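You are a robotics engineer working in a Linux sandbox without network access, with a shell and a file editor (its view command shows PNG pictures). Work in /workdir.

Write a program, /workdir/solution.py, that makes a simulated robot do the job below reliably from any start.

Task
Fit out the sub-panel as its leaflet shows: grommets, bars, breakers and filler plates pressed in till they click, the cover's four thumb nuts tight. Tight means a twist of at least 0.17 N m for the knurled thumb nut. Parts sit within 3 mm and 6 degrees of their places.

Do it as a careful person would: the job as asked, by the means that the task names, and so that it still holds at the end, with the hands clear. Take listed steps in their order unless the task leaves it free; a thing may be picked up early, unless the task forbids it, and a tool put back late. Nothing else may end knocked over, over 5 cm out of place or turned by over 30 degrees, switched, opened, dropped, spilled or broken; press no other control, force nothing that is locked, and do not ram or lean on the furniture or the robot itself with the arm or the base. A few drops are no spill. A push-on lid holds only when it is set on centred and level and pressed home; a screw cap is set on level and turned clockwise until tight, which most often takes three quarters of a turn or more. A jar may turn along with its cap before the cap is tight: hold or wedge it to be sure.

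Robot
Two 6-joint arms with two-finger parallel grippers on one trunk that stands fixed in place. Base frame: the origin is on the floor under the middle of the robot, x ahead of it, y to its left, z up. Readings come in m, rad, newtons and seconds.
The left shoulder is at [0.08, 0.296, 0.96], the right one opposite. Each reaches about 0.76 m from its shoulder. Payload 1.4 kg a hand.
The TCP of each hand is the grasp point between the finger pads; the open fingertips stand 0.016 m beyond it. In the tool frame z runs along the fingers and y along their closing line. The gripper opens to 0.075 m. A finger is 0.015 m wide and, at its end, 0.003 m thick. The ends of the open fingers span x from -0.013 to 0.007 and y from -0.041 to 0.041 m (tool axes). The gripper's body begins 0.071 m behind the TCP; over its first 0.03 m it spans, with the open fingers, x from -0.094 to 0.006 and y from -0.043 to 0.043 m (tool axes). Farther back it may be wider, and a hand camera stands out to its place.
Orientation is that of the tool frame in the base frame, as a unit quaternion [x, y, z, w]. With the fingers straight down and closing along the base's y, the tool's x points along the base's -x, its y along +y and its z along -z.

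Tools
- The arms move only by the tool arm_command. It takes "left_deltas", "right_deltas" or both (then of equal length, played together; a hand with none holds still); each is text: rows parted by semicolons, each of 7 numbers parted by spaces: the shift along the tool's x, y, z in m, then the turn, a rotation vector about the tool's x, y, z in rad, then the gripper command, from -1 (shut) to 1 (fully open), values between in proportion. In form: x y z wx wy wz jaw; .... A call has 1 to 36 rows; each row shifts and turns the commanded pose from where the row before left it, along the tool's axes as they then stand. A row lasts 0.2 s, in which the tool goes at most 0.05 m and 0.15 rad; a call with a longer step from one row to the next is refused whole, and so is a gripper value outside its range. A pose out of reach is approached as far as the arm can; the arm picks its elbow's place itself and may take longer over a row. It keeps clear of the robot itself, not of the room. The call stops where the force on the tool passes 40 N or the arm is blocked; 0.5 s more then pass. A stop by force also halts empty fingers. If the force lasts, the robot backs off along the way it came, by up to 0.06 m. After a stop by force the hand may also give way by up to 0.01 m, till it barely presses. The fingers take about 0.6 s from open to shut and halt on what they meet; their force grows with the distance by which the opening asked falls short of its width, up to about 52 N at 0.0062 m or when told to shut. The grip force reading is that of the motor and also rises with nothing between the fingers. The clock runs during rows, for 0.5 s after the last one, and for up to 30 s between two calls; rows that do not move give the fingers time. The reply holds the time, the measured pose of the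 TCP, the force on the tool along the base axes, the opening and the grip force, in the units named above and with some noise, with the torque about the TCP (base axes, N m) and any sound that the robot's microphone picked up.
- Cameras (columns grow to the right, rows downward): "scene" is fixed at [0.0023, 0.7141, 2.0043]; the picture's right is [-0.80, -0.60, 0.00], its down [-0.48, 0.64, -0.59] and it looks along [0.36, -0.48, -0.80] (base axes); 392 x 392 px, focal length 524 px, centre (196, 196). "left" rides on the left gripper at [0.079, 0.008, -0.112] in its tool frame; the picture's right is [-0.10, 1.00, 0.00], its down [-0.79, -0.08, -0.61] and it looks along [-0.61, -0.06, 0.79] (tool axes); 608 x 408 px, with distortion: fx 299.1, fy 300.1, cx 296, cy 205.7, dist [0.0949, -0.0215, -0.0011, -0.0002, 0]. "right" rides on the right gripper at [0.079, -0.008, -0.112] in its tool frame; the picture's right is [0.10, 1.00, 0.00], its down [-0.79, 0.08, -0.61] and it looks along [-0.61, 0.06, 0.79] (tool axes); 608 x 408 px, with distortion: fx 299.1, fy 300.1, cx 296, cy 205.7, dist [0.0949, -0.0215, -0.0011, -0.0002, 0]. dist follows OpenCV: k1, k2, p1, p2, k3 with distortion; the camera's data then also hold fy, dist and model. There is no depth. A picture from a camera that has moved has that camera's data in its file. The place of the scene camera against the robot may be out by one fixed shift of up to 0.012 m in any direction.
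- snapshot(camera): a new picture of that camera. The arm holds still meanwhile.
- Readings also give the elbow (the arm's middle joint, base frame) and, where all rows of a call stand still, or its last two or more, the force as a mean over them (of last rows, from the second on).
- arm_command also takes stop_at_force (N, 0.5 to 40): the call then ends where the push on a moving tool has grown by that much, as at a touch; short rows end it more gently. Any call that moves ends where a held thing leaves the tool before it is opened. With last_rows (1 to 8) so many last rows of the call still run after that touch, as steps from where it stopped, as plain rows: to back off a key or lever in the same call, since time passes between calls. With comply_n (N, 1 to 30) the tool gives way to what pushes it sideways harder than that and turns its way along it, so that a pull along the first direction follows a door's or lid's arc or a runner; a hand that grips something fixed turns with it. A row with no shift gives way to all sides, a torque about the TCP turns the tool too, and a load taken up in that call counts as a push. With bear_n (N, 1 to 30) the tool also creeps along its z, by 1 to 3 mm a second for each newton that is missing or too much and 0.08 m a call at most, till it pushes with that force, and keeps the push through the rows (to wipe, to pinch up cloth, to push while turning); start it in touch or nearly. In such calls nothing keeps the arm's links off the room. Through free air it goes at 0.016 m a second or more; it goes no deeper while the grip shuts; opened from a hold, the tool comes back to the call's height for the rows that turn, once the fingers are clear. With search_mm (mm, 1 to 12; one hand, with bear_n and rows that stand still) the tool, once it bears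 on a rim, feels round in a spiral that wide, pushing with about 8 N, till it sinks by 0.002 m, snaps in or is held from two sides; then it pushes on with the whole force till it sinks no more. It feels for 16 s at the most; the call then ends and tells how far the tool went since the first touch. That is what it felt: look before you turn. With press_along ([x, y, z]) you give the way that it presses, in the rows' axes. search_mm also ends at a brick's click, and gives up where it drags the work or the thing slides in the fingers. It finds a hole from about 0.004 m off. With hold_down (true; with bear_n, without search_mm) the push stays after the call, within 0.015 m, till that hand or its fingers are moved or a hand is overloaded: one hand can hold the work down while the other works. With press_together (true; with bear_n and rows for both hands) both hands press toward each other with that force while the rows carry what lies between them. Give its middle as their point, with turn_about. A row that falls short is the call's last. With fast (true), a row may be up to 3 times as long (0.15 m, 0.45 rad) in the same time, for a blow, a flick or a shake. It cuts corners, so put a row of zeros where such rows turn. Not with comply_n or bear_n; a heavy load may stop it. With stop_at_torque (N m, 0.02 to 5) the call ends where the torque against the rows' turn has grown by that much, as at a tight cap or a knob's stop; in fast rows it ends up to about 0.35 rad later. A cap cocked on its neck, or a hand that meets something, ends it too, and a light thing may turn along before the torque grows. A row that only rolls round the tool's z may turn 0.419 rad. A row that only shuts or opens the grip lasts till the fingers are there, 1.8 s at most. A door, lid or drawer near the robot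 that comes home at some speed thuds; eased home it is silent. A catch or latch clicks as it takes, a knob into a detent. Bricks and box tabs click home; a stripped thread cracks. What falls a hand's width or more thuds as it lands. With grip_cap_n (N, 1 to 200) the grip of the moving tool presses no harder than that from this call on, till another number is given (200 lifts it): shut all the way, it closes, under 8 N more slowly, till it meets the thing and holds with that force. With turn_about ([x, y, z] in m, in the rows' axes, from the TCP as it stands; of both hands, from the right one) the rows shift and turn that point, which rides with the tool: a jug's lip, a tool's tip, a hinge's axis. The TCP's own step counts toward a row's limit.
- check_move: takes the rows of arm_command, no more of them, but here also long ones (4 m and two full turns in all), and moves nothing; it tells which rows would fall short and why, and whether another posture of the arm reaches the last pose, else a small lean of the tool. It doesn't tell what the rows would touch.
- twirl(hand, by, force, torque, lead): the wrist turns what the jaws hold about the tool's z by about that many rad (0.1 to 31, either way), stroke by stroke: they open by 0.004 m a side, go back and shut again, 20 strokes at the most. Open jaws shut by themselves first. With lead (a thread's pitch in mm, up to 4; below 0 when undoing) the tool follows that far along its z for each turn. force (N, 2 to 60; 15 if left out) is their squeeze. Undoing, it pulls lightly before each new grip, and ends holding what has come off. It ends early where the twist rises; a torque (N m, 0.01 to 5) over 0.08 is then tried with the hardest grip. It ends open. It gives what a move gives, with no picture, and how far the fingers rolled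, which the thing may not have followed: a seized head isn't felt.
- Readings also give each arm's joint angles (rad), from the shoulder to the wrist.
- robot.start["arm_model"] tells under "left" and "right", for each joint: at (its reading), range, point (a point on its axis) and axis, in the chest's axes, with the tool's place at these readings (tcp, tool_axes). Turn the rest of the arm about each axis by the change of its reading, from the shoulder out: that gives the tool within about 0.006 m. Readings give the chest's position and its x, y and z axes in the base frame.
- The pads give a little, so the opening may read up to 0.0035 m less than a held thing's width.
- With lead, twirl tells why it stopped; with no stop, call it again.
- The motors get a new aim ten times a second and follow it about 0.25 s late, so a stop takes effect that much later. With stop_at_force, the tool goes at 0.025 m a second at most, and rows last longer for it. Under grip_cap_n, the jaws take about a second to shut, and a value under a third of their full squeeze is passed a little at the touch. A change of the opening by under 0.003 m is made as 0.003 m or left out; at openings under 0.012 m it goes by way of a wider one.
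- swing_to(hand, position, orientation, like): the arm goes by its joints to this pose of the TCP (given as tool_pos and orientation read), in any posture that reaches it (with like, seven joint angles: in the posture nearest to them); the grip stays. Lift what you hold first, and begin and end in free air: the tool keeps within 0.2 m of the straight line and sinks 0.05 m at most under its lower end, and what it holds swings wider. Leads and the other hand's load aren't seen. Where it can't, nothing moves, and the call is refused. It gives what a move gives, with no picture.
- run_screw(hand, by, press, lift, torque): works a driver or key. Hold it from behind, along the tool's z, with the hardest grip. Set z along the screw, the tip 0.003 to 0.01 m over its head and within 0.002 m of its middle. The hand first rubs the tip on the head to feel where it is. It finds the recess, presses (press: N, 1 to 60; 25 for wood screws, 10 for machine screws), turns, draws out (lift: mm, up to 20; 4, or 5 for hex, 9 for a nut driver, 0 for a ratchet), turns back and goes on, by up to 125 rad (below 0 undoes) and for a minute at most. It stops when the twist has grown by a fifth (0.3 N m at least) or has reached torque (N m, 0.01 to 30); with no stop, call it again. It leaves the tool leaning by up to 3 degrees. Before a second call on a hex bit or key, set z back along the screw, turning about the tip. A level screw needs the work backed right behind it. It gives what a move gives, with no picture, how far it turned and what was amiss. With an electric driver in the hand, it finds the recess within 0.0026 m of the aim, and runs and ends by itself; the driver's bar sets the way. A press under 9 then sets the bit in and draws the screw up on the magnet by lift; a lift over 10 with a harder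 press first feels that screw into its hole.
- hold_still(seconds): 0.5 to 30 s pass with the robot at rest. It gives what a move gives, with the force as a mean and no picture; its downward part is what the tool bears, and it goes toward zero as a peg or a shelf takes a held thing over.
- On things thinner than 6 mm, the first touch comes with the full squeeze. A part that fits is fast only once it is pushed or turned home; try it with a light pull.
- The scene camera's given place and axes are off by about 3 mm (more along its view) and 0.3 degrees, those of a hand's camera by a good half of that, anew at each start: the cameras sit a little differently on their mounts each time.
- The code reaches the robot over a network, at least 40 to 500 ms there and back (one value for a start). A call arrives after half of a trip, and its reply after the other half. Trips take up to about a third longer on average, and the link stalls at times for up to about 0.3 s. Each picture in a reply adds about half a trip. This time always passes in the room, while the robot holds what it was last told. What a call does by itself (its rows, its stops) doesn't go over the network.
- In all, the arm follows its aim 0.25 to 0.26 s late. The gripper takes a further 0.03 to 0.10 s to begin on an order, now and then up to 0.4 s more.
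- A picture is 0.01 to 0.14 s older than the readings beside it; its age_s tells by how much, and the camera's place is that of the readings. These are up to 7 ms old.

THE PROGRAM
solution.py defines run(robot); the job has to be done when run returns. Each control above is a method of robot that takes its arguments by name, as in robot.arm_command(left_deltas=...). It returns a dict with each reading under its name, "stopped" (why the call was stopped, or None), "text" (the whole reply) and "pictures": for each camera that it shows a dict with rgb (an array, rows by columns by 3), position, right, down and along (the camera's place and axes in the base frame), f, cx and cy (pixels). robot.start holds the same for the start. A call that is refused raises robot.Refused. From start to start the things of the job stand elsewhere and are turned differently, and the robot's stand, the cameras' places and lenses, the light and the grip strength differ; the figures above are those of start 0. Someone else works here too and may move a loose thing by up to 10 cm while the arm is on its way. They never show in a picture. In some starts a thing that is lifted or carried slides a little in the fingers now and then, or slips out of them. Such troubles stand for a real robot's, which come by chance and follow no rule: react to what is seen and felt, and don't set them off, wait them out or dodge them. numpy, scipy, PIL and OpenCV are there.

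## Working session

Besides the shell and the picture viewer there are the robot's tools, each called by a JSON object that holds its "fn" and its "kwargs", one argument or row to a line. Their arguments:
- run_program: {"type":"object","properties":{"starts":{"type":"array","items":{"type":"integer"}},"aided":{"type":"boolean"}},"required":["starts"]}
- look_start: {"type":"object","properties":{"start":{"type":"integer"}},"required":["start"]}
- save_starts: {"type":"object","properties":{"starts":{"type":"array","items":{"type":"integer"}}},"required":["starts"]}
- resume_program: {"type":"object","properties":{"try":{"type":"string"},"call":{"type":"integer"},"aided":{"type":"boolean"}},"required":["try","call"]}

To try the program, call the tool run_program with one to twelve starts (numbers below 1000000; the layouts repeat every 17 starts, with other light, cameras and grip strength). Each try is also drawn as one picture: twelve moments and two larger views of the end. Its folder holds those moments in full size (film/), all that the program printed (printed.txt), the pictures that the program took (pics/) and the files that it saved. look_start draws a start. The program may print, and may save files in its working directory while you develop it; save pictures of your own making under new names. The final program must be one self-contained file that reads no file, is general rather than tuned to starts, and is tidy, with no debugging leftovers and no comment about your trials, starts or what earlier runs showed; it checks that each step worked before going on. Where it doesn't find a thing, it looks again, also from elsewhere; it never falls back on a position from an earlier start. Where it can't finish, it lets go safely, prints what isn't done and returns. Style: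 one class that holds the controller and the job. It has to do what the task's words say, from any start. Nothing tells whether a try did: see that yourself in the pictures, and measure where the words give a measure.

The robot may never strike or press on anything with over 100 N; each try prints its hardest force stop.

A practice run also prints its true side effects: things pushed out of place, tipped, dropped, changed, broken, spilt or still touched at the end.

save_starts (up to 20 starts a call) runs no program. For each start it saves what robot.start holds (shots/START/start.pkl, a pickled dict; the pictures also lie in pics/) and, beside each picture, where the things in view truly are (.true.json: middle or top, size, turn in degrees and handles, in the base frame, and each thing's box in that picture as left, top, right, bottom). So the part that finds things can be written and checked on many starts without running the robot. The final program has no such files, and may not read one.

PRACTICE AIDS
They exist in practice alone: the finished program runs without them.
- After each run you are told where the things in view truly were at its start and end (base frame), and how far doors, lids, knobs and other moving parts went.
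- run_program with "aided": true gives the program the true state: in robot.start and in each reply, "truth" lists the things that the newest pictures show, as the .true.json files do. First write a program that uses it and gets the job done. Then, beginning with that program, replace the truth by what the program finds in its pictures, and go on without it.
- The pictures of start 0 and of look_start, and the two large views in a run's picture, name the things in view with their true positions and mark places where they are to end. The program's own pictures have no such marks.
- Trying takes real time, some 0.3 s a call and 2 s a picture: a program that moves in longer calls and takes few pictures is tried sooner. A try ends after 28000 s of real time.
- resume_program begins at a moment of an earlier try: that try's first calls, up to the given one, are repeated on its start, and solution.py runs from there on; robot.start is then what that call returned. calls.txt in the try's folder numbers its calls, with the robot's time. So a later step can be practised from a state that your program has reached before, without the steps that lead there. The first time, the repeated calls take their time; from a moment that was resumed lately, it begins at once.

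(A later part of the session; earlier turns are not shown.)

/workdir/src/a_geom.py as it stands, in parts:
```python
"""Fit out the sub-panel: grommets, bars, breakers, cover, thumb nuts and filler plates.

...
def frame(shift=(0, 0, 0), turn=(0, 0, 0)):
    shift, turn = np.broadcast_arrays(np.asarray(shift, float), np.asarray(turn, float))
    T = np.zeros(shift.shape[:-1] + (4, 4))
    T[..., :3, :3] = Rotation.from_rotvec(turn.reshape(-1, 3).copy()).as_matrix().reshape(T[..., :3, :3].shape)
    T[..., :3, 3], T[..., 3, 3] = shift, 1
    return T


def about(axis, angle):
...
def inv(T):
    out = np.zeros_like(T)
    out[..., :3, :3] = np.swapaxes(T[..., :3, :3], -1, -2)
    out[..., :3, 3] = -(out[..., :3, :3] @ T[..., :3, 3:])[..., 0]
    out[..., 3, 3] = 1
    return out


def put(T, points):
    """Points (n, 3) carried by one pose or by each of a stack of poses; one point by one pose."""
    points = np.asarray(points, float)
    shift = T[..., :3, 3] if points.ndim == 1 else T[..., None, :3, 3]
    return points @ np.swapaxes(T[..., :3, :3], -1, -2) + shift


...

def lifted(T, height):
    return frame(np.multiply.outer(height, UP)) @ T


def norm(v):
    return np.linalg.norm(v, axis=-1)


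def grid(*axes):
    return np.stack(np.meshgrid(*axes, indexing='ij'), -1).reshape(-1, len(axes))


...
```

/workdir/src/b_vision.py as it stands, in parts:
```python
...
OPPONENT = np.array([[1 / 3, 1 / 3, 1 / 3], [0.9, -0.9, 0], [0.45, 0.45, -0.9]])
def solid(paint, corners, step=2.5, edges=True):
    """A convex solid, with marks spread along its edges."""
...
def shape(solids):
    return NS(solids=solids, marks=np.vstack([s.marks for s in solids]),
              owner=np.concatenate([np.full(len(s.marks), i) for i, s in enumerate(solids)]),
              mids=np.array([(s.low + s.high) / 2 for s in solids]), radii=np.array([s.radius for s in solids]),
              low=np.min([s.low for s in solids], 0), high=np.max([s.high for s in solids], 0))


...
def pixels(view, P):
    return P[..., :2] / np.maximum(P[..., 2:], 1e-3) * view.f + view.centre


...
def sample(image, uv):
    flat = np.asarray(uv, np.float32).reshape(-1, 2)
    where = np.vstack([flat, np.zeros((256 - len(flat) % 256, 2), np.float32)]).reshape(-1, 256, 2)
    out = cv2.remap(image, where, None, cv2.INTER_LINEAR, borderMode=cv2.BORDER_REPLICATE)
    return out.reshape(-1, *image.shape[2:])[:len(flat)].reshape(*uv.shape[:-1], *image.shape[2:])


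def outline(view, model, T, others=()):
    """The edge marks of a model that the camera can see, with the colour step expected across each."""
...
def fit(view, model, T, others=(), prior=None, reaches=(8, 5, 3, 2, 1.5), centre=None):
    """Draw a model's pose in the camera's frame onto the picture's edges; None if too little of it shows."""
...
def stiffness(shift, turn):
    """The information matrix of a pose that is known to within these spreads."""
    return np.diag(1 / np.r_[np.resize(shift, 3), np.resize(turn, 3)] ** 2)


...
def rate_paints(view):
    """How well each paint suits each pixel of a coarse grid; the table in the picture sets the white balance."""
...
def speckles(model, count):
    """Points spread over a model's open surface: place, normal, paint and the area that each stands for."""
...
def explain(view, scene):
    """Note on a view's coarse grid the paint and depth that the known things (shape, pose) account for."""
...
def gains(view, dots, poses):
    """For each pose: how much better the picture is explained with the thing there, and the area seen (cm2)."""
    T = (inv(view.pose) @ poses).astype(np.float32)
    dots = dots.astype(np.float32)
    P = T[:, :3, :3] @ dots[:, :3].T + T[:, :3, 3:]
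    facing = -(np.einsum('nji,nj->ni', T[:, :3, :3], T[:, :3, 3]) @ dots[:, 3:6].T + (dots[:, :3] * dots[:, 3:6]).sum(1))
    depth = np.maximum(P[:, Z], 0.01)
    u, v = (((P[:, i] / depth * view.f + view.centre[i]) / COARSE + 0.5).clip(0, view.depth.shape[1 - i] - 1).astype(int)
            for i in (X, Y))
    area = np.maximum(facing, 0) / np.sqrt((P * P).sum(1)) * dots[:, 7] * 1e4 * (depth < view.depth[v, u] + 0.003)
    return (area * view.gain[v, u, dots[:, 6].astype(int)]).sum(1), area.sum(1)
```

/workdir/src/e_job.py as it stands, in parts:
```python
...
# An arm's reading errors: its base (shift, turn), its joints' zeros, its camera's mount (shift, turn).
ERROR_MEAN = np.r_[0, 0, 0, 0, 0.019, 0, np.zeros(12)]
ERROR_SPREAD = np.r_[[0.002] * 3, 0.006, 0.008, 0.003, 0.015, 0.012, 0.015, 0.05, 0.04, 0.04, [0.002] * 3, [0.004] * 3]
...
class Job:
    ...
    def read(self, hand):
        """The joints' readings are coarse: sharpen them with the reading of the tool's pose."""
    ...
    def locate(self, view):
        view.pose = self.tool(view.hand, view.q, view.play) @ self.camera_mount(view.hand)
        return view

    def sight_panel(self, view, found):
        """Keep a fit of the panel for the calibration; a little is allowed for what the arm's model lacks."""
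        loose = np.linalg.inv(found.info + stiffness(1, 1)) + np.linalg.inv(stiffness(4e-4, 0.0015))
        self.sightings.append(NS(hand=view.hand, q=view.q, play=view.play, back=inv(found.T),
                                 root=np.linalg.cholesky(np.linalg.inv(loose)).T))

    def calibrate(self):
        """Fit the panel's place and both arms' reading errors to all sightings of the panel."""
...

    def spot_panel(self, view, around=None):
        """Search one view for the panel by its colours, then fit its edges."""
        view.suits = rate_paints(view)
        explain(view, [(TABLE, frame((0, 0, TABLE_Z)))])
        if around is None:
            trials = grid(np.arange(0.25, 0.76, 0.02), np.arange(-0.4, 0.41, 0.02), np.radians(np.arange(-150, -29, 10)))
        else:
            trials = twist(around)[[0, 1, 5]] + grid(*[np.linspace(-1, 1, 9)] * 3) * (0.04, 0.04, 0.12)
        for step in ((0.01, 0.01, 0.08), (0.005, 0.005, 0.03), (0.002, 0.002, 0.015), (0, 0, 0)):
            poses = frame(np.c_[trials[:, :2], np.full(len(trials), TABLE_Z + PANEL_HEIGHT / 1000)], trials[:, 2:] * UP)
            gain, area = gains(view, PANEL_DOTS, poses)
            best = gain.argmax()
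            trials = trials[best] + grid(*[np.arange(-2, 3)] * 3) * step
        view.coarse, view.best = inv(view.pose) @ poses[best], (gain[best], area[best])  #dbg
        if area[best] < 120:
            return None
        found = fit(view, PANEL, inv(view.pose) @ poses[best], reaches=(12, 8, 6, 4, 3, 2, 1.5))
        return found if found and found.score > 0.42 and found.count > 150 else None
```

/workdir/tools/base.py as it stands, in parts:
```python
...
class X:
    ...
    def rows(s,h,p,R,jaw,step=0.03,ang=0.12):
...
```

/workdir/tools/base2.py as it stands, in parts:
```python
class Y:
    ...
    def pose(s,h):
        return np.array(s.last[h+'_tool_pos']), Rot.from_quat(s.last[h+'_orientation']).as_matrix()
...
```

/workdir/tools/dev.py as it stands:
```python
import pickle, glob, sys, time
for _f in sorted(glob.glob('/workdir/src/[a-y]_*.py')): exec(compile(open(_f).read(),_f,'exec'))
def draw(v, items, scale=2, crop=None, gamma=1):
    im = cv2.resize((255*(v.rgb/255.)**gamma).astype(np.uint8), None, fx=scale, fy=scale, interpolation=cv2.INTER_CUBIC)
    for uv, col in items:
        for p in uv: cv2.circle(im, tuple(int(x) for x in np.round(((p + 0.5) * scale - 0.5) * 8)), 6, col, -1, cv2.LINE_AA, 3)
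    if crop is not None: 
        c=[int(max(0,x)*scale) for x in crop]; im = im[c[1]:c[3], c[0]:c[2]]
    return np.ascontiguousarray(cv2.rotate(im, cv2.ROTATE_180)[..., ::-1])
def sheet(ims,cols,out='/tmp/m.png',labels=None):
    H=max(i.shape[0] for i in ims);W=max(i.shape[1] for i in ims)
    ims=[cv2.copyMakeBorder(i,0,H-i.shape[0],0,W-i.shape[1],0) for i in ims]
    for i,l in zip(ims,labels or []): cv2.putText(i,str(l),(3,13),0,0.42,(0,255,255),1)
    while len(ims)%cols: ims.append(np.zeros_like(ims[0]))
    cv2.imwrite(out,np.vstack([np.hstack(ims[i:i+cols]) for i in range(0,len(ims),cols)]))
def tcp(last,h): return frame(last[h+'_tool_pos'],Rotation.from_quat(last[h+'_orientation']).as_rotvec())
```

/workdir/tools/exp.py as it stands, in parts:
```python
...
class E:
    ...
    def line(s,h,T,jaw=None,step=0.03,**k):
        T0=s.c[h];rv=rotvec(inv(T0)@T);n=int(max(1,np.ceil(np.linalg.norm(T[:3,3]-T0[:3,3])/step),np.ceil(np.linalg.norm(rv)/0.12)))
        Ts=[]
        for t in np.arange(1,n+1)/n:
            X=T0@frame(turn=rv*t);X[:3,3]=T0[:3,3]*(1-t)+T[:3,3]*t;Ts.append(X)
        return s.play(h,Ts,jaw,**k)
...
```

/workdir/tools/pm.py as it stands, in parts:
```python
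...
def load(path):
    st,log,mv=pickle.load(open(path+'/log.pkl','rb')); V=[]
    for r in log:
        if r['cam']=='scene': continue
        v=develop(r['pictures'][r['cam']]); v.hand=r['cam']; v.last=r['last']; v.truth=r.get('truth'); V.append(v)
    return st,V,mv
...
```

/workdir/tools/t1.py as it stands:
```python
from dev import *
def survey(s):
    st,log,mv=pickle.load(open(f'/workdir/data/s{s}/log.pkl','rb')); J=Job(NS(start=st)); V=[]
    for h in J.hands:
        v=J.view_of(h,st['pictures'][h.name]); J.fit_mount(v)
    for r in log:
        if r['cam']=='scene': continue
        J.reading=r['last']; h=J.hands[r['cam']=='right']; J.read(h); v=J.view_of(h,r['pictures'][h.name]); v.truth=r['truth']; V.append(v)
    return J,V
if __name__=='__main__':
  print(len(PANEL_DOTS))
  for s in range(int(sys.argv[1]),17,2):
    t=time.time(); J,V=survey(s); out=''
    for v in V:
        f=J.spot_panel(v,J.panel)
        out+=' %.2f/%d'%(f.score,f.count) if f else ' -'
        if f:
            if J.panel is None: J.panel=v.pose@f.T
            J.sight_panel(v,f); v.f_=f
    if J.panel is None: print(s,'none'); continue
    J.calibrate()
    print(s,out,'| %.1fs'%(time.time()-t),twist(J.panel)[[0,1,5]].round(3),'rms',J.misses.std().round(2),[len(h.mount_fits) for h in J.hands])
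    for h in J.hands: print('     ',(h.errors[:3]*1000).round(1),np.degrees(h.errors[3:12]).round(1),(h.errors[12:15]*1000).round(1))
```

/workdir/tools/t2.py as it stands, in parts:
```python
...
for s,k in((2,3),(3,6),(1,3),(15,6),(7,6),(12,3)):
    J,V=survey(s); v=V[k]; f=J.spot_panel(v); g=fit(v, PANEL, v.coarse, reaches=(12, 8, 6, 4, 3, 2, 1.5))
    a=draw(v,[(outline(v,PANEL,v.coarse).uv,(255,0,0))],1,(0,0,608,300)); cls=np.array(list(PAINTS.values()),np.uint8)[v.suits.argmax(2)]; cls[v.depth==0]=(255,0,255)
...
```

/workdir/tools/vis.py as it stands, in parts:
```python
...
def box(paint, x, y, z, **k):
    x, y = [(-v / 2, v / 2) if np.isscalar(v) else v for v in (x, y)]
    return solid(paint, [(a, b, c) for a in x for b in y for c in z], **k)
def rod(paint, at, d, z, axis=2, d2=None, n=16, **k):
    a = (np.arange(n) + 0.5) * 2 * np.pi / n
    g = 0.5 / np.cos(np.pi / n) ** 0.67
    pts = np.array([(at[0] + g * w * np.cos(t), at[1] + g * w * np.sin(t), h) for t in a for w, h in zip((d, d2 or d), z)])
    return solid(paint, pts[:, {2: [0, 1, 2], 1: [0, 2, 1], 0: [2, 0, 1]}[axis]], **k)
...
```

View /tmp/m.png

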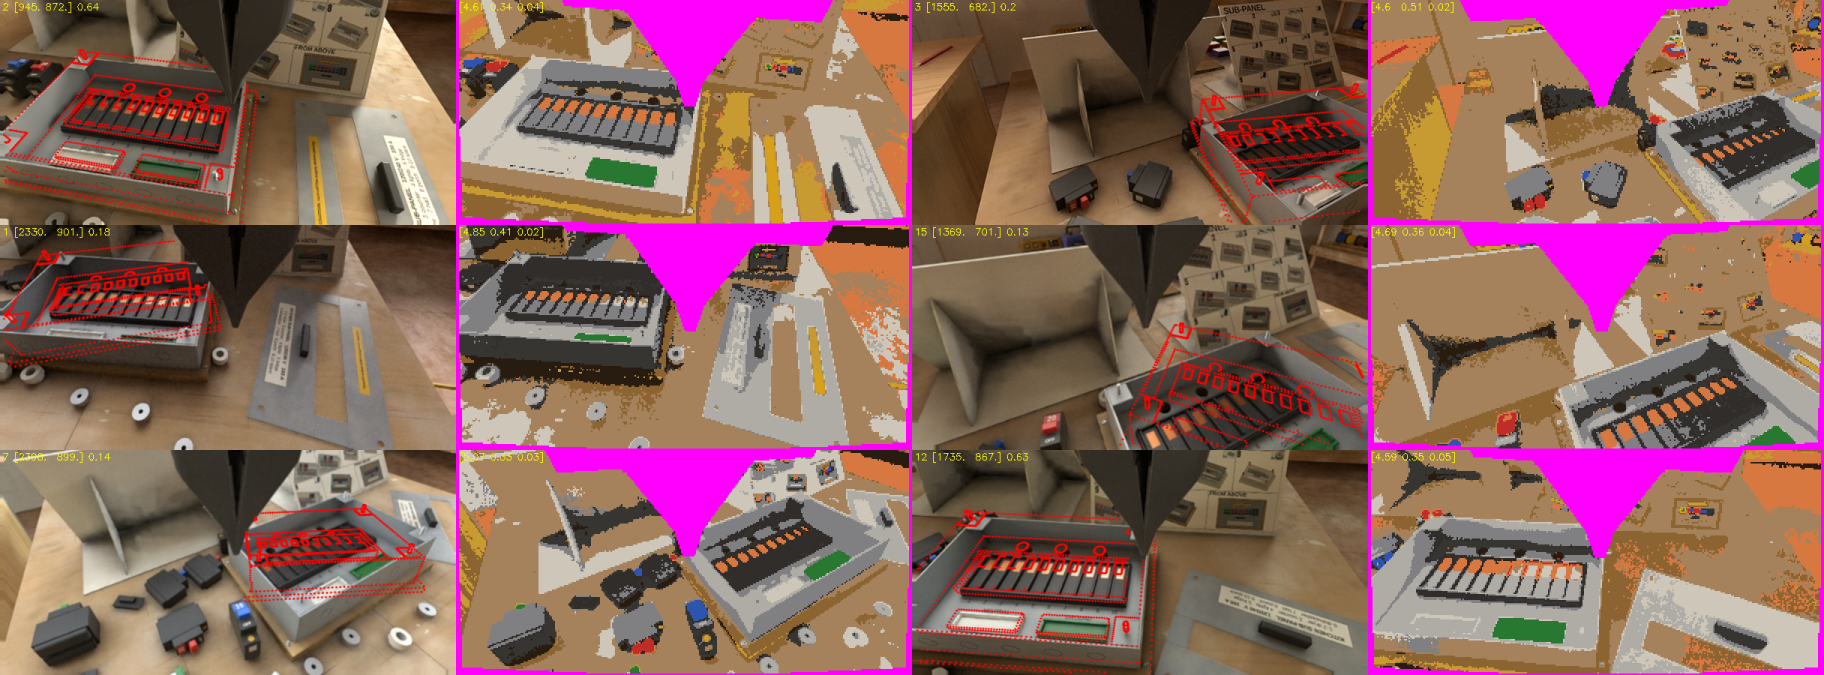

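```bash
cd /workdir/src && python - <<'EOF'
s=open('b_vision.py').read()
s=s.replace('''and the area seen (cm2)."""''','''and the pixels seen."""''')
s=s.replace("area = np.maximum(facing, 0) / np.sqrt((P * P).sum(1)) * dots[:, 7] * 1e4 * (depth < view.depth[v, u] + 0.003)","area = np.maximum(facing, 0) * dots[:, 7] * view.f ** 2 / depth ** 3 * (depth < view.depth[v, u] + 0.003)")
s+='''def edge_gains(view, marks, poses, blur):
    """For each pose in the camera's frame: how much of the expected colour steps the picture shows there."""
    soft = cv2.GaussianBlur(view.log, (0, 0), blur) @ OPPONENT.T.astype(np.float32)
    size = norm(marks.step)
    use = np.flatnonzero(size > 0.45)
    use = use[::len(use) // 160 + 1]
    uv = pixels(view, put(poses, marks.pts[use]))
    step = sample(soft, uv + blur * marks.normal[use]) - sample(soft, uv - blur * marks.normal[use])
    agree = (step * (marks.step[use] / size[use, None])).sum(-1) * sample(view.valid.astype(np.float32), uv)
    return np.sqrt(agree.clip(0)).sum(-1) / max(len(use), 1)


'''
open('b_vision.py','w').write(s)
s=open('e_job.py').read()
a=s.index("    def spot_panel"); 
s=s[:a]+'''    def spot_panel(self, view):
        """Search one view for the panel, by its colours and then by its edges."""
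        view.suits = rate_paints(view)
        explain(view, [(TABLE, frame((0, 0, TABLE_Z)))])
        trials = grid(np.arange(0.25, 0.76, 0.025), np.arange(-0.4, 0.41, 0.025), np.radians(np.arange(-150, -29, 12)))
        poses = flat_poses(trials, TABLE_Z + PANEL_HEIGHT / 1000)
        gain, area = gains(view, PANEL_DOTS, poses)
        if area[gain.argmax()] < 15000:
            return None
        T = inv(view.pose) @ poses[gain.argmax()]
        for span, count, blur in (((0.045, 0.045, 0.21), (17, 17, 11), 2.5), ((0.008, 0.008, 0.04), (7, 7, 7), 1.5)):
            poses = T @ flat_poses(grid(*[np.linspace(-1, 1, n) for n in count]) * span, 0)
            T = poses[edge_gains(view, outline(view, PANEL, T), poses, blur).argmax()]
        view.coarse, view.best = T, (gain.max(), area[gain.argmax()])  #dbg
        found = fit(view, PANEL, T, reaches=(10, 8, 6, 4, 3, 2, 1.5))
        return found if found and found.score > 0.45 and found.count > 400 else None
'''
open('e_job.py','w').write(s)
s=open('a_geom.py').read()
s=s.replace('''def lifted(''','''def flat_poses(rows, height):
    """Level poses from rows of x, y and yaw."""
    T = about(Z, rows[..., 2])
    T[..., :2, 3], T[..., Z, 3] = rows[..., :2], height
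    return T


def lifted(''')
open('a_geom.py','w').write(s)
EOF
cd ../tools; python - <<'EOF'
s=open('t1.py').read()
s=s.replace("J.spot_panel(v,J.panel)","J.spot_panel(v)").replace("    J.calibrate()\n","""    J.calibrate(); out+=' ||'; J.sightings=[]
    for v in V:
        J.locate(v); f=fit(v,PANEL,inv(v.pose)@J.panel); ok=f and f.score>0.45 and f.count>250; out+=' %d'%(f.score*100) if f and f.count>250 else ' -'
        if ok: J.sight_panel(v,f)
    J.calibrate(); pickle.dump((J.panel,[h.errors for h in J.hands]),open(f'/workdir/data/cal_s{s}.pkl','wb'))
""").replace("' %.2f/%d'%(f.score,f.count)","' %d'%(f.score*100)").replace("    for h in J.hands: print('     ',","    if 0: print('     ',")
s+="    print('    ',*[np.degrees(h.errors[[3,4,7,8,9,10,11]]).round(1) for h in J.hands])\n"
open('t1.py','w').write(s)
EOF
export OMP_NUM_THREADS=1 OPENBLAS_NUM_THREADS=1; python t1.py 0 > /tmp/a.txt 2>&1 & python t1.py 1 > /tmp/b.txt 2>&1; wait; cat /tmp/a.txt /tmp/b.txt
```

```text
457
0  - - 56 50 - 52 56 54 - - 57 - || 51 52 56 50 52 52 56 54 - - 57 55 | 5.3s [ 0.561 -0.089 -1.587] rms 1.15 [1, 1]
     [ 0.6  0.  -0.3  1.  -0.2 -0.8 -1.8] [-0.5 -0.9  0.8  0.8  3.  -0.  -1.2]
2  - - - - - 71 49 70 - 62 70 - || 45 57 49 64 - 71 49 70 43 62 70 - | 4.7s [ 0.47  -0.131 -1.573] rms 0.83 [1, 1]
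     [ 0.7  0.1 -0.3  0.8 -0.9  0.6  1.8] [-0.4 -0.8  0.1  1.4 -1.2 -1.1 -2.9]
4  45 51 - 54 - 64 51 57 - - 59 - || 45 51 49 54 52 63 51 57 43 51 58 - | 5.1s [ 0.527 -0.029 -1.573] rms 0.97 [1, 1]
     [ 0.4  0.2 -0.5  1.  -2.5 -1.4 -2.2] [-0.6 -0.7  0.3  0.8 -1.9 -1.4  2.2]
6  61 - - 65 - - 68 - 59 - - - || 61 57 69 65 - 70 68 67 59 55 68 - | 4.8s [ 0.432 -0.025 -1.558] rms 0.83 [1, 1]
     [ 0.  -0.3 -0.4  1.2 -3.  -2.2 -0.6] [-0.3 -0.2 -0.4  0.7 -4.1 -0.3 -3.2]
8  56 49 64 56 - 62 65 - 56 - 59 - || 57 49 64 56 68 62 65 59 57 51 59 - | 4.6s [ 0.47  -0.026 -1.562] rms 0.97 [1, 1]
     [ 0.4 -0.4 -0.2  1.4 -0.3  0.8 -2. ] [-0.4 -0.2 -0.3  1.1 -1.6 -1.9  1.7]
10  53 - 58 64 - 75 61 70 54 58 70 - || 53 58 58 64 66 74 61 70 53 58 70 - | 4.8s [ 0.468 -0.031 -1.574] rms 0.92 [1, 1]
     [ 0.4 -0.2 -0.   0.8 -0.5 -0.7  2. ] [-0.3 -0.7  0.1  1.1 -0.4  1.2 -0.9]
12  53 - - 63 - 77 59 - - 59 - - || 53 53 61 63 - 77 59 71 51 59 68 - | 4.8s [ 0.475 -0.126 -1.562] rms 0.78 [1, 1]
     [ 0.5  0.  -0.1  0.5 -0.5  0.3  5.3] [-0.3 -0.4 -0.   0.9 -2.4 -0.2  1.2]
14  - 62 - 67 - - - - - 66 - - || 59 62 61 67 - 71 64 66 56 66 68 - | 4.8s [ 0.361 -0.135 -1.576] rms 0.83 [1, 0]
     [ 0.4 -0.1 -0.6  1.2  0.3 -0.  -1.8] [-0.3 -0.5 -0.   1.8  1.4 -0.4 -3.9]
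16  61 49 - 66 - - - 64 55 53 62 - || 61 49 69 66 - - 69 64 58 53 62 - | 4.7s [ 0.415  0.025 -1.551] rms 0.98 [1, 1]
     [ 0.3 -0.3  0.1  1.3  1.7 -0.7 -3.4] [-0.3 -0.7 -0.   1.1 -1.9  1.6  0.1]
457
1  - - - 52 - 57 54 56 - - 58 - || 50 53 54 52 53 57 55 56 54 52 58 - | 5.1s [ 0.575 -0.09  -1.586] rms 0.93 [1, 1]
     [ 0.5  0.1 -0.4  0.7 -2.9  2.  -1.1] [-0.3 -0.4  0.2  0.8 -0.7  1.7  2.4]
3  - - - - - 64 - - - - - - || 24 44 23 55 - 64 17 59 26 49 62 - | 4.5s [ 0.477 -0.177 -1.571] rms 0.68 [1, 1]
     [0.  1.1 0.  0.  0.  0.  0. ] [-0.2 -0.  -0.4  1.  -2.5 -0.9  1.2]
5  - - - 59 - 64 55 64 48 61 64 - || 53 57 58 59 - 64 55 64 49 61 64 - | 4.8s [ 0.517 -0.139 -1.58 ] rms 0.82 [1, 1]
     [ 0.5  0.3 -0.3  0.5 -0.4  1.8 -2.4] [-0.3 -0.6  0.3  1.2  0.3  1.2 -0.3]
7  - 48 49 - - 49 49 51 - - 53 - || 45 48 49 45 52 49 49 51 - 43 53 - | 4.8s [ 0.502 -0.073 -1.56 ] rms 1.22 [1, 1]
     [ 0.5  0.2 -0.5  1.6  4.3  1.   4.6] [-0.9 -0.4  0.   1.4  2.7 -2.  -0.6]
9  53 49 54 53 - - 56 56 - - 60 - || 53 48 54 53 61 65 56 56 47 53 60 - | 4.8s [ 0.521 -0.03  -1.569] rms 1.04 [1, 1]
     [ 0.4 -0.2 -0.3  0.8 -0.6  0.8 -2.8] [-0.4 -0.6  0.4  0.5 -0.8  0.2  2.1]
11  61 - 65 64 - - 67 - 56 - 67 - || 61 56 65 63 70 71 67 64 56 58 67 - | 5.0s [ 0.465  0.015 -1.585] rms 0.84 [1, 1]
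     [ 0.1  0.  -0.3  0.9 -0.4 -1.5  0.2] [-0.2 -0.4  0.4  1.1  1.9  1.   0.4]
13  54 - - 59 - 72 58 - 54 54 - - || 54 52 56 59 60 72 58 67 54 54 66 - | 4.9s [ 0.475 -0.081 -1.574] rms 0.78 [1, 1]
     [ 0.3 -0.1 -0.5  1.  -2.5  0.7  4.2] [-0.4 -0.6  0.2  0.9 -1.8 -0.1 -1.6]
15  - 58 - 71 - - - 71 55 60 73 - || 50 58 65 71 - - 64 72 55 59 73 - | 4.6s [ 0.423  0.019 -1.567] rms 1.02 [1, 1]
     [ 0.3 -0.5 -0.   1.5 -2.   2.1 -0.4] [-0.3 -0.6 -0.1  1.  -2.1  1.1 -0.1]
```

```bash
cd /workdir/src && sed -i 's/ERROR_MEAN = np.r_\[0, 0, 0, 0, 0.019, 0, np.zeros(12)\]/ERROR_MEAN = np.r_[0, 0, 0, 0, -0.019, 0, np.zeros(12)]/' e_job.py && cd ../tools && sed -i 's/print(s,out,/print(s,/' t1.py && export OMP_NUM_THREADS=1 OPENBLAS_NUM_THREADS=1; python t1.py 0 > /tmp/a.txt 2>&1 & python t1.py 1 > /tmp/b.txt 2>&1; wait; python - <<'EOF'
import pickle,numpy as np
np.set_printoptions(linewidth=200,suppress=True)
E=np.array([pickle.load(open(f'/workdir/data/cal_s{s}.pkl','rb'))[1] for s in range(17)])
sc=np.r_[[1000]*3,[57.3]*9,[1000]*3,[57.3]*3]
for h in(0,1): print((E[:,h].mean(0)*sc).round(2)); print((E[:,h].std(0)*sc).round(2))
EOF
grep rms /tmp/a.txt /tmp/b.txt | sed 's/.*txt://; s/|.*s \[/[/' | tr '\n' ';'
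```

```text
[ 0.    0.53 -1.94  0.14 -0.86 -0.   -0.05  0.5   0.76 -1.05 -0.04 -0.29  0.3  -0.25  0.38 -0.04  0.01  0.02]
[0.53 1.32 1.   0.16 0.23 0.02 0.56 0.27 0.45 1.26 1.18 2.33 0.74 0.62 1.39 0.05 0.03 0.04]
[-0.   -0.53 -2.6  -0.26 -0.95  0.    0.07  0.68  1.02 -0.91  0.04 -0.16  0.14 -0.13  0.17 -0.05 -0.01  0.01]
[0.53 1.32 0.49 0.17 0.22 0.02 0.53 0.28 0.32 1.88 1.16 1.89 1.08 0.8  1.98 0.05 0.03 0.04]
0 [ 0.562 -0.089 -1.588] rms 1.01 [1, 1];2 [ 0.471 -0.131 -1.571] rms 0.6 [1, 1];4 [ 0.528 -0.029 -1.573] rms 0.83 [1, 1];6 [ 0.433 -0.025 -1.558] rms 0.69 [1, 1];8 [ 0.471 -0.026 -1.562] rms 0.86 [1, 1];10 [ 0.469 -0.031 -1.574] rms 0.76 [1, 1];12 [ 0.476 -0.126 -1.562] rms 0.65 [1, 1];14 [ 0.36  -0.132 -1.565] rms 0.62 [1, 0];16 [ 0.415  0.026 -1.55 ] rms 0.77 [1, 1];1 [ 0.576 -0.09  -1.587] rms 0.83 [1, 1];3 [ 0.478 -0.176 -1.569] rms 0.61 [1, 1];5 [ 0.517 -0.139 -1.579] rms 0.71 [1, 1];7 [ 0.503 -0.074 -1.56 ] rms 0.89 [1, 1];9 [ 0.522 -0.03  -1.569] rms 0.89 [1, 1];11 [ 0.465  0.014 -1.586] rms 0.72 [1, 1];13 [ 0.476 -0.082 -1.575] rms 0.63 [1, 1];15 [ 0.424  0.02  -1.566] rms 0.77 [1, 1];
```

```bash
cd /workdir/tools && cat > t4.py <<'EOF'
from t1 import *
def calibrated(s):
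    J,V=survey(s); J.panel,E=pickle.load(open(f'/workdir/data/cal_s{s}.pkl','rb'))
    for h,e in zip(J.hands,E): h.errors=e
    for v in V: J.locate(v)
    return J,V
def truths(V):
    out={}
    for v in V:
        for t in v.truth: out[t['name'],tuple(t['centre'])]=t
    return list(out.values())
def top(v,T,w,h,z,k=2.5):
    g=grid(np.arange(h*k)/-k+h/2,np.arange(w*k)/k-w/2)[:,::-1]/1000
    uv=pixels(v,put(inv(v.pose)@T,np.c_[g,np.full(len(g),z/1000)]))
    return sample(v.rgb,uv).reshape(int(h*k),int(w*k),3)[...,::-1].copy()
if __name__=='__main__':
    ims=[]
    for s in(1,10):
        J,V=calibrated(s); c=[t for t in truths(V) if 'cover' in t['name']][0]; T=frame([*c['centre'][:2],0.74],[0,0,np.radians(c['yaw'])])
        for v in V[:3:2]:
            im=top(v,T,360,240,2,2)
            for x in range(-150,151,50): cv2.line(im,(360+2*x,0),(360+2*x,8),(0,0,255))
            for y in range(-100,101,20): cv2.line(im,(0,240-2*y),(720,240-2*y),(0,0,255)) if y==0 else cv2.line(im,(355,240-2*y),(365,240-2*y),(0,0,255))
            ims.append(im)
    sheet(ims,2)
EOF
python t4.py
```

```text
(no output)
```

View /tmp/m.png

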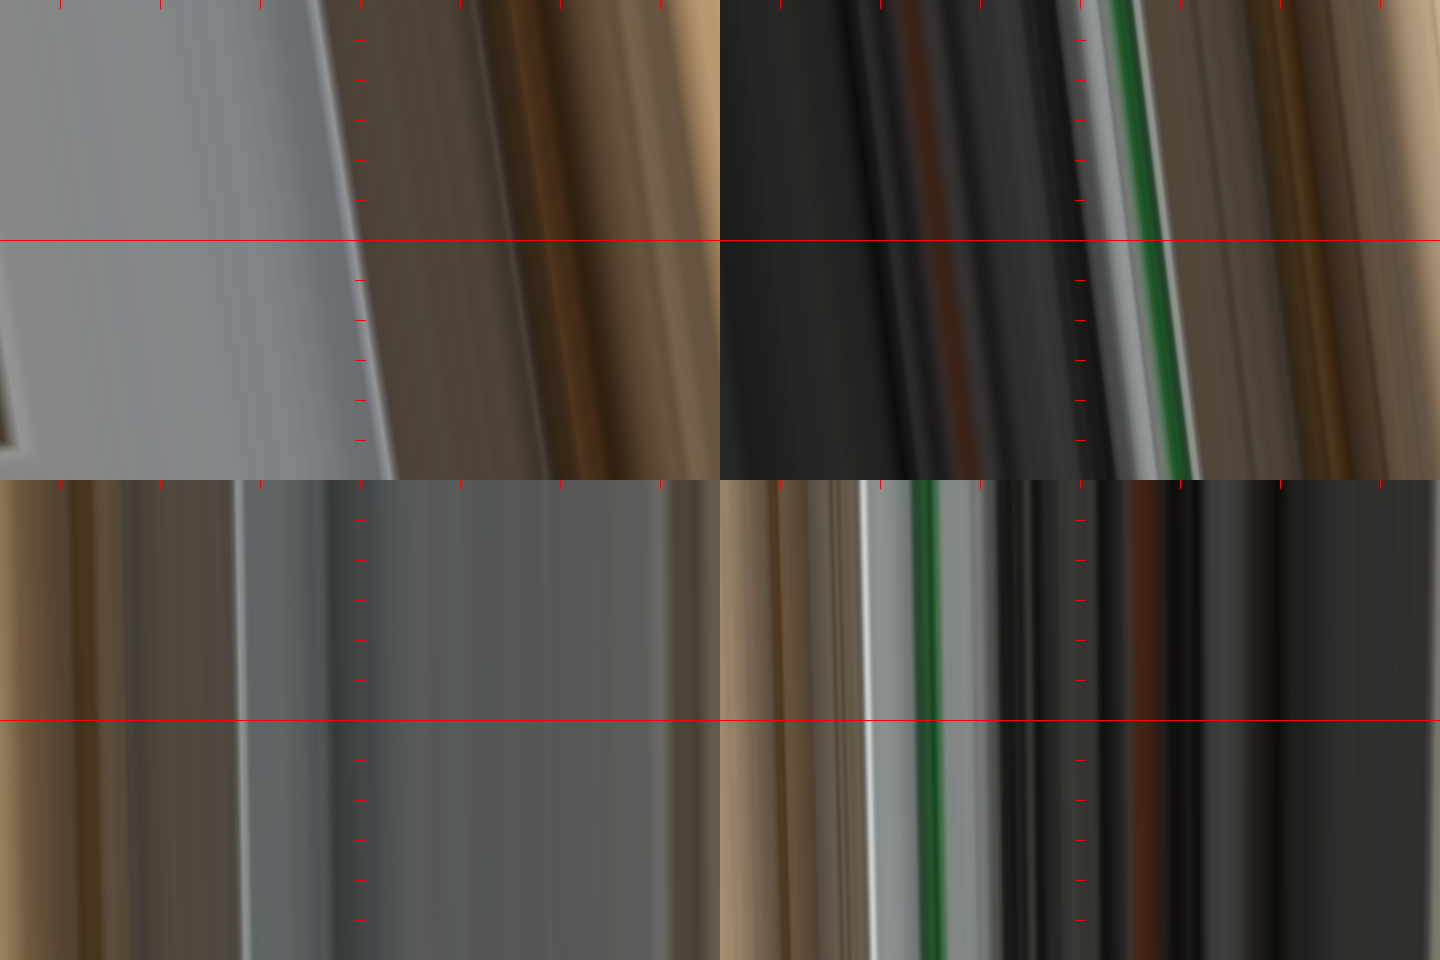

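```bash
cd /workdir/tools && sed -i 's/for v in V\[:3:2\]:/for v in sorted(V,key=lambda v:norm(pixels(v,put(inv(v.pose),T[:3,3]))-(300,90)))[:1]:/; s/for s in(1,10)/for s in(1,10,6,11)/' t4.py && python t4.py
```

```text
(no output)
```

View /tmp/m.png

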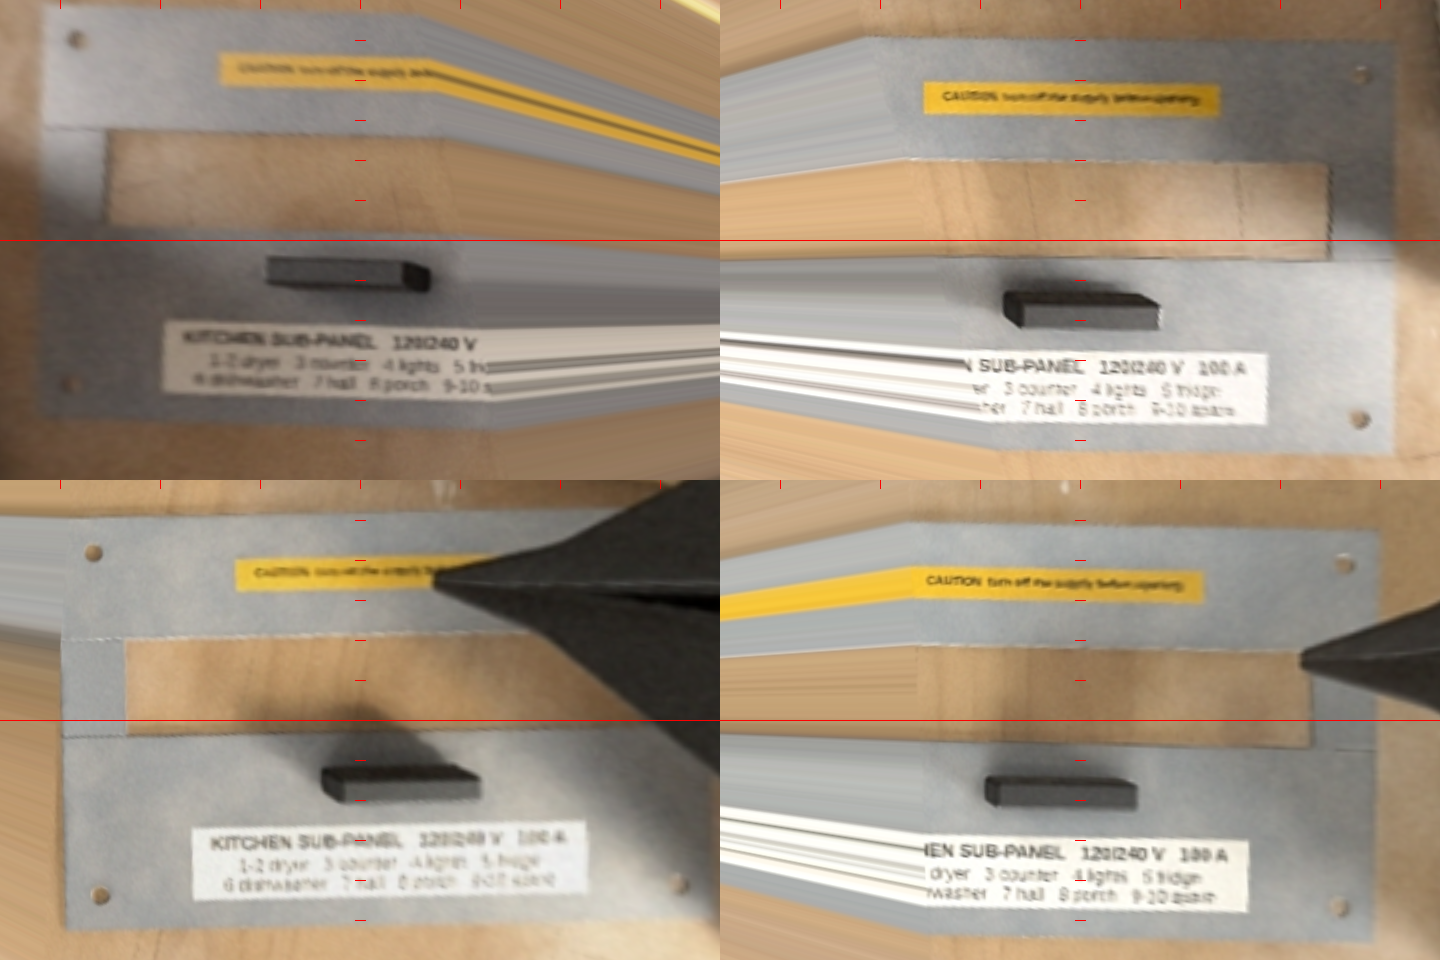

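```bash
cd /workdir/src && cat > d_parts.py <<'EOF'
DIM = dict(  #dbg
 breaker=dict(w=25, l=74, fw=20, fl=66, fh=8, bh=53, nw=24, nl=46, nh=66, tw=17, tl=10, ty=0, th=75, tc=1.5, lw=20, l0=8, l1=21, sy=-30, sd=9, cw=10, c0=32, c1=42, extra=26.3),  #dbg
 bar=dict(l=90, w=16, h=9, c=1, bl=84, bw=11, bh=21, hz=15, hd=4.5, hp=10.2),  #dbg
 grommet=dict(d=27, h=21, f=11, s=19.5, s0=17, c=2, hole=12),  #dbg
 nut=dict(d=24, h=15, f=4, s=14, hole=6),  #dbg
 filler=dict(w=25, l=54, p0=6, p1=8.5, fw=22, fl=45, hw=8, hl=28, h=19),  #dbg
 cover=dict(w=330, d=210, t=2, wx=134, w0=-9, w1=40, yl=150, y0=65, y1=81, ll=200, l0=-91, l1=-55, hl=70, h0=-36, h1=-24, h=22, hx=147.4, hy=87.4, hd=9))  #dbg


def breaker_shape(paint, poles, g=None):
    g = NS(**(g or DIM['breaker']))
    more = g.extra * (poles - 1)
    toggle = [(x * (g.tw + more - 2 * c) / 2, g.ty + y * (g.tl - 2 * c) / 2, z) for x, y in grid((-1, 1), (-1, 1))
              for z, c in ((g.nh, 0), (g.th - g.tc, 0), (g.th, g.tc))]
    solids = [box('black', g.fw + more, g.fl, (0, g.fh)), box('black', g.w + more, g.l, (g.fh, g.bh)),
              box('black', g.nw + more, g.nl, (g.bh, g.nh)), solid(paint, toggle, step=2),
              box(paint, g.lw + more, (g.l0, g.l1), (g.nh, g.nh + 0.1), step=2)]
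    for x in (np.arange(poles) - (poles - 1) / 2) * g.extra:
        solids += [rod('brass', (x, g.sy), g.sd, (g.bh, g.bh + 0.3), sides=12),
                   box('metal', (x - g.cw / 2, x + g.cw / 2), (-g.l / 2 - 0.2, -g.l / 2), (g.c0, g.c1))]
    return shape(solids)


def bar_shape(paint, g=None):
    g = NS(**(g or DIM['bar']))
    solids = [box(paint, g.l, g.w, (0, g.h), step=2), box('metal', g.bl, g.bw, (g.h, g.bh), step=2)]
    return shape(solids + [rod('black', (k * g.hp, g.hz), g.hd, (-g.bw / 2 - 0.1, g.bw / 2 + 0.1), Y, 8)
                           for k in np.arange(8) - 3.5])


def grommet_shape(g=None):
    g = NS(**(g or DIM['grommet']))
    return shape([rod('white', (0, 0), g.s, (0, g.f), sides=24), rod('white', (0, 0), g.d, (g.f, g.h), sides=32),
                  rod('black', (0, 0), g.hole, (g.h, g.h + 0.1))])


def nut_shape(g=None):
    g = NS(**(g or DIM['nut']))
    return shape([rod('metal', (0, 0), g.s, (0, g.f)), rod('metal', (0, 0), g.d, (g.f, g.h), sides=32),
                  rod('black', (0, 0), g.hole, (g.h, g.h + 0.1))])


def filler_shape(g=None):
    g = NS(**(g or DIM['filler']))
    return shape([box('black', g.fw, g.fl, (0, g.p0), step=2), box('black', g.w, g.l, (g.p0, g.p1), step=2),
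                  box('black', g.hw, g.hl, (g.p1, g.h), step=2)])


def cover_shape(g=None):
    g = NS(**(g or DIM['cover']))
    top = (g.t, g.t + 0.1)
    solids = [box('steel', g.w, (-g.d / 2, g.w0), (0, g.t), step=5), box('steel', g.w, (g.w1, g.d / 2), (0, g.t), step=5),
              box('steel', (-g.w / 2, -g.wx), (g.w0, g.w1), (0, g.t), step=5),
              box('steel', (g.wx, g.w / 2), (g.w0, g.w1), (0, g.t), step=5),
              box('black', g.hl, (g.h0, g.h1), (g.t, g.h)), box('yellow', g.yl, (g.y0, g.y1), top, step=4),
              box('white', g.ll, (g.l0, g.l1), top, step=4)]
    return shape(solids + [rod('hole', at, g.hd, top, sides=12) for at in grid((-g.hx, g.hx), (-g.hy, g.hy))])


def kind(name, model, count, turns, rests):
    """turns: how many yaws look alike (0: all); rests: the turns that bring it from upright to each way it can lie."""
    corners = np.vstack([s.pts for s in model.solids])
    middle = (model.low + model.high) / 2
    poses = [frame(turn=turn) @ frame(-middle) for turn in rests]
    poses = [lifted(T, -put(T, corners)[:, Z].min()) for T in poses]
    return NS(name=name, model=model, count=count, turns=turns, rests=poses, middle=middle, dots=speckles(model, 120),
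              radius=norm((corners - middle)[:, :2]).max())


UPRIGHT, QUARTER = (0, 0, 0), np.pi / 2
ON_SIDES = [UPRIGHT, (0, QUARTER, 0), (0, -QUARTER, 0)]
KINDS = {k.name: k for k in (
    kind('cover', cover_shape(), 1, 1, [UPRIGHT]),
    kind('30 A breaker', breaker_shape('green', 2), 1, 1, ON_SIDES),
    kind('20 A breaker', breaker_shape('red', 1), 3, 1, ON_SIDES),
    kind('15 A breaker', breaker_shape('blue', 1), 3, 1, ON_SIDES),
    kind('neutral bar', bar_shape('white'), 1, 2, [UPRIGHT, (QUARTER, 0, 0)]),
    kind('ground bar', bar_shape('green'), 1, 2, [UPRIGHT, (QUARTER, 0, 0)]),
    kind('filler plate', filler_shape(), 2, 2, [UPRIGHT]),
    kind('grommet', grommet_shape(), 3, 0, [UPRIGHT]),
    kind('thumb nut', nut_shape(), 4, 0, [UPRIGHT]))}


EOF
cd ../tools && cat > t5.py <<'EOF'
from t4 import *
NAMES={'panel cover':'cover','cable grommet':'grommet','thirty amp breaker':'30 A breaker','twenty amp breaker':'20 A breaker','fifteen amp breaker':'15 A breaker','knurled thumb nut':'thumb nut'}
def tkind(t): return KINDS[NAMES.get(t['name'],t['name'])]
if __name__=='__main__':
  items=[]
  for s in range(int(sys.argv[1]),17,2):
    J,V=calibrated(s); TR=truths(V)
    for v in V: v.suits=rate_paints(v); explain(v,[(TABLE,frame((0,0,TABLE_Z))),(PANEL,J.panel)])
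    for t in TR:
        k=tkind(t); rests=[0] if t['tilt']<20 else range(1,len(k.rests))
        for i,v in enumerate(V):
            c=put(inv(v.pose),np.array(t['centre'])); uv=pixels(v,c)
            if c[2]<0.05 or norm(c)>(0.5 if k.name=='cover' else 0.4) or (uv<20).any() or (uv>v.size-20).any() or not v.valid[int(uv[1]),int(uv[0])]: continue
            yaws=np.radians(t['yaw']+np.array([0] if t['tilt']<20 else [0,90,180,270]))
            g=flat_poses(grid(t['centre'][0]+np.arange(-.018,.0181,.003),t['centre'][1]+np.arange(-.018,.0181,.003),yaws),TABLE_Z)
            P=np.concatenate([g@k.rests[r] for r in rests]); G,A=gains(v,k.dots,P); b=G.argmax()
            others=[(PANEL,inv(v.pose)@J.panel),(TABLE,inv(v.pose)@frame((0,0,TABLE_Z-0.004)))]
            T=inv(v.pose)@P[b]
            f=fit(v,k.model,T,others,stiffness(0.006,(0.03,0.03,0.03)),reaches=(5,3,2,1.5))
            if f: items.append(NS(s=s,i=i,kind=k.name,T=f.T,score=f.score,count=f.count,gain=G[b],area=A[b],truth=t,world=v.pose@f.T,hand=v.hand.name,cam=v.pose,rest=rests[b//len(g)]))
  pickle.dump(items,open(f'/tmp/it{sys.argv[1]}.pkl','wb'))
EOF
export OMP_NUM_THREADS=1 OPENBLAS_NUM_THREADS=1; time (python t5.py 0 & python t5.py 1; wait); cat > t6.py <<'EOF'
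from t5 import *
I=pickle.load(open('/tmp/it0.pkl','rb'))+pickle.load(open('/tmp/it1.pkl','rb'))
for n,k in KINDS.items():
    c=[i for i in I if i.kind==n]; E=np.array([put(i.world,k.middle)-i.truth['centre'] for i in c])*1000
    print(n.ljust(14),len(c),'score',np.percentile([i.score for i in c],[10,50,90]).round(2),'gain/area',np.percentile([i.gain/i.area for i in c],[10,50,90]).round(2),'err',np.median(E,0).round(1),(1.48*np.median(np.abs(E-np.median(E,0)),0)).round(1))
for s in range(17):
    print(s,[(h,np.median([put(i.world,KINDS[i.kind].middle)-i.truth['centre'] for i in I if i.s==s and i.hand==h],0).__mul__(1000).round(0)) for h in('left','right')])
EOF
python t6.py | sed 's/array//g'
```

```text
cover          31 score [0.4  0.52 0.58] gain/area [3.61 3.82 3.96] err [ 0.3 -0.3 -3.4] [5.4 3.1 1.1]
30 A breaker   9 score [0.31 0.4  0.51] gain/area [2.26 2.85 3.13] err [ 2.7 -0.6 -4.6] [5.9 6.8 2.2]
20 A breaker   9 score [0.19 0.42 0.53] gain/area [1.22 3.33 3.56] err [ 0.1  4.  -0.3] [8.5 5.  2.6]
15 A breaker   11 score [0.21 0.45 0.53] gain/area [1.78 2.85 3.79] err [-3.1  4.8 -2.5] [9.2 4.8 4.4]
neutral bar    9 score [0.47 0.57 0.69] gain/area [2.66 3.59 3.88] err [-0.2  2.3  1. ] [7.2 1.9 2.5]
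ground bar     8 score [0.59 0.63 0.68] gain/area [2.89 3.37 3.9 ] err [ 2.8 -2.8  0.8] [6.5 6.9 1.5]
filler plate   7 score [0.59 0.66 0.75] gain/area [3.41 3.44 3.65] err [-0.2 -0.7 -1.2] [6.9 1.9 0.7]
grommet        23 score [0.73 0.82 0.86] gain/area [2.49 2.9  3.33] err [-3.1 -1.3  0.7] [7.6 4.8 0.6]
thumb nut      25 score [0.5  0.56 0.64] gain/area [2.98 3.36 3.57] err [-1.2 -0.7  0.2] [6.6 3.4 0.4]
0 [('left', ([-7., -3.,  1.])), ('right', ([ -3., -15.,  -2.]))]
1 [('left', ([ 7., -8., -1.])), ('right', ([ -1., -12.,  -3.]))]
2 [('left', ([19., -6.,  0.])), ('right', ([-2., -0., -0.]))]
3 [('left', ([-12.,  12.,   2.])), ('right', ([4., 2., 1.]))]
4 [('left', ([ 4.,  1., -2.])), ('right', ([ 5., -0., -3.]))]
5 [('left', ([-3., -6.,  0.])), ('right', ([-8., -8., -2.]))]
6 [('left', ([6., 4., 0.])), ('right', ([13.,  3., -1.]))]
7 [('left', ([26., -6.,  5.])), ('right', ([-17.,   4.,  -2.]))]
8 [('left', ([-5.,  4.,  0.])), ('right', ([ 3.,  2., -3.]))]
9 [('left', ([ 0.,  0., -1.])), ('right', ([ 0., -2., -3.]))]
10 [('left', ([-3.,  1.,  0.])), ('right', ([-4., -3., -4.]))]
11 [('left', ([-5., -2., -0.])), ('right', ([-7., -5.,  0.]))]
12 [('left', ([ 2.,  5., -6.])), ('right', ([4., 3., 0.]))]
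13 [('left', ([ 4.,  0., -0.])), ('right', ([ 2., -2.,  0.]))]
14 [('left', ([ 5., -4.,  1.])), ('right', ([-11.,  -3.,   0.]))]
15 [('left', ([ 1., -0., -0.])), ('right', ([ 5.,  0., -5.]))]
16 [('left', ([-11.,   4.,  -0.])), ('right', ([-1.,  1., -0.]))]
real	0m12.023s
user	0m21.326s
sys	0m1.023s
```

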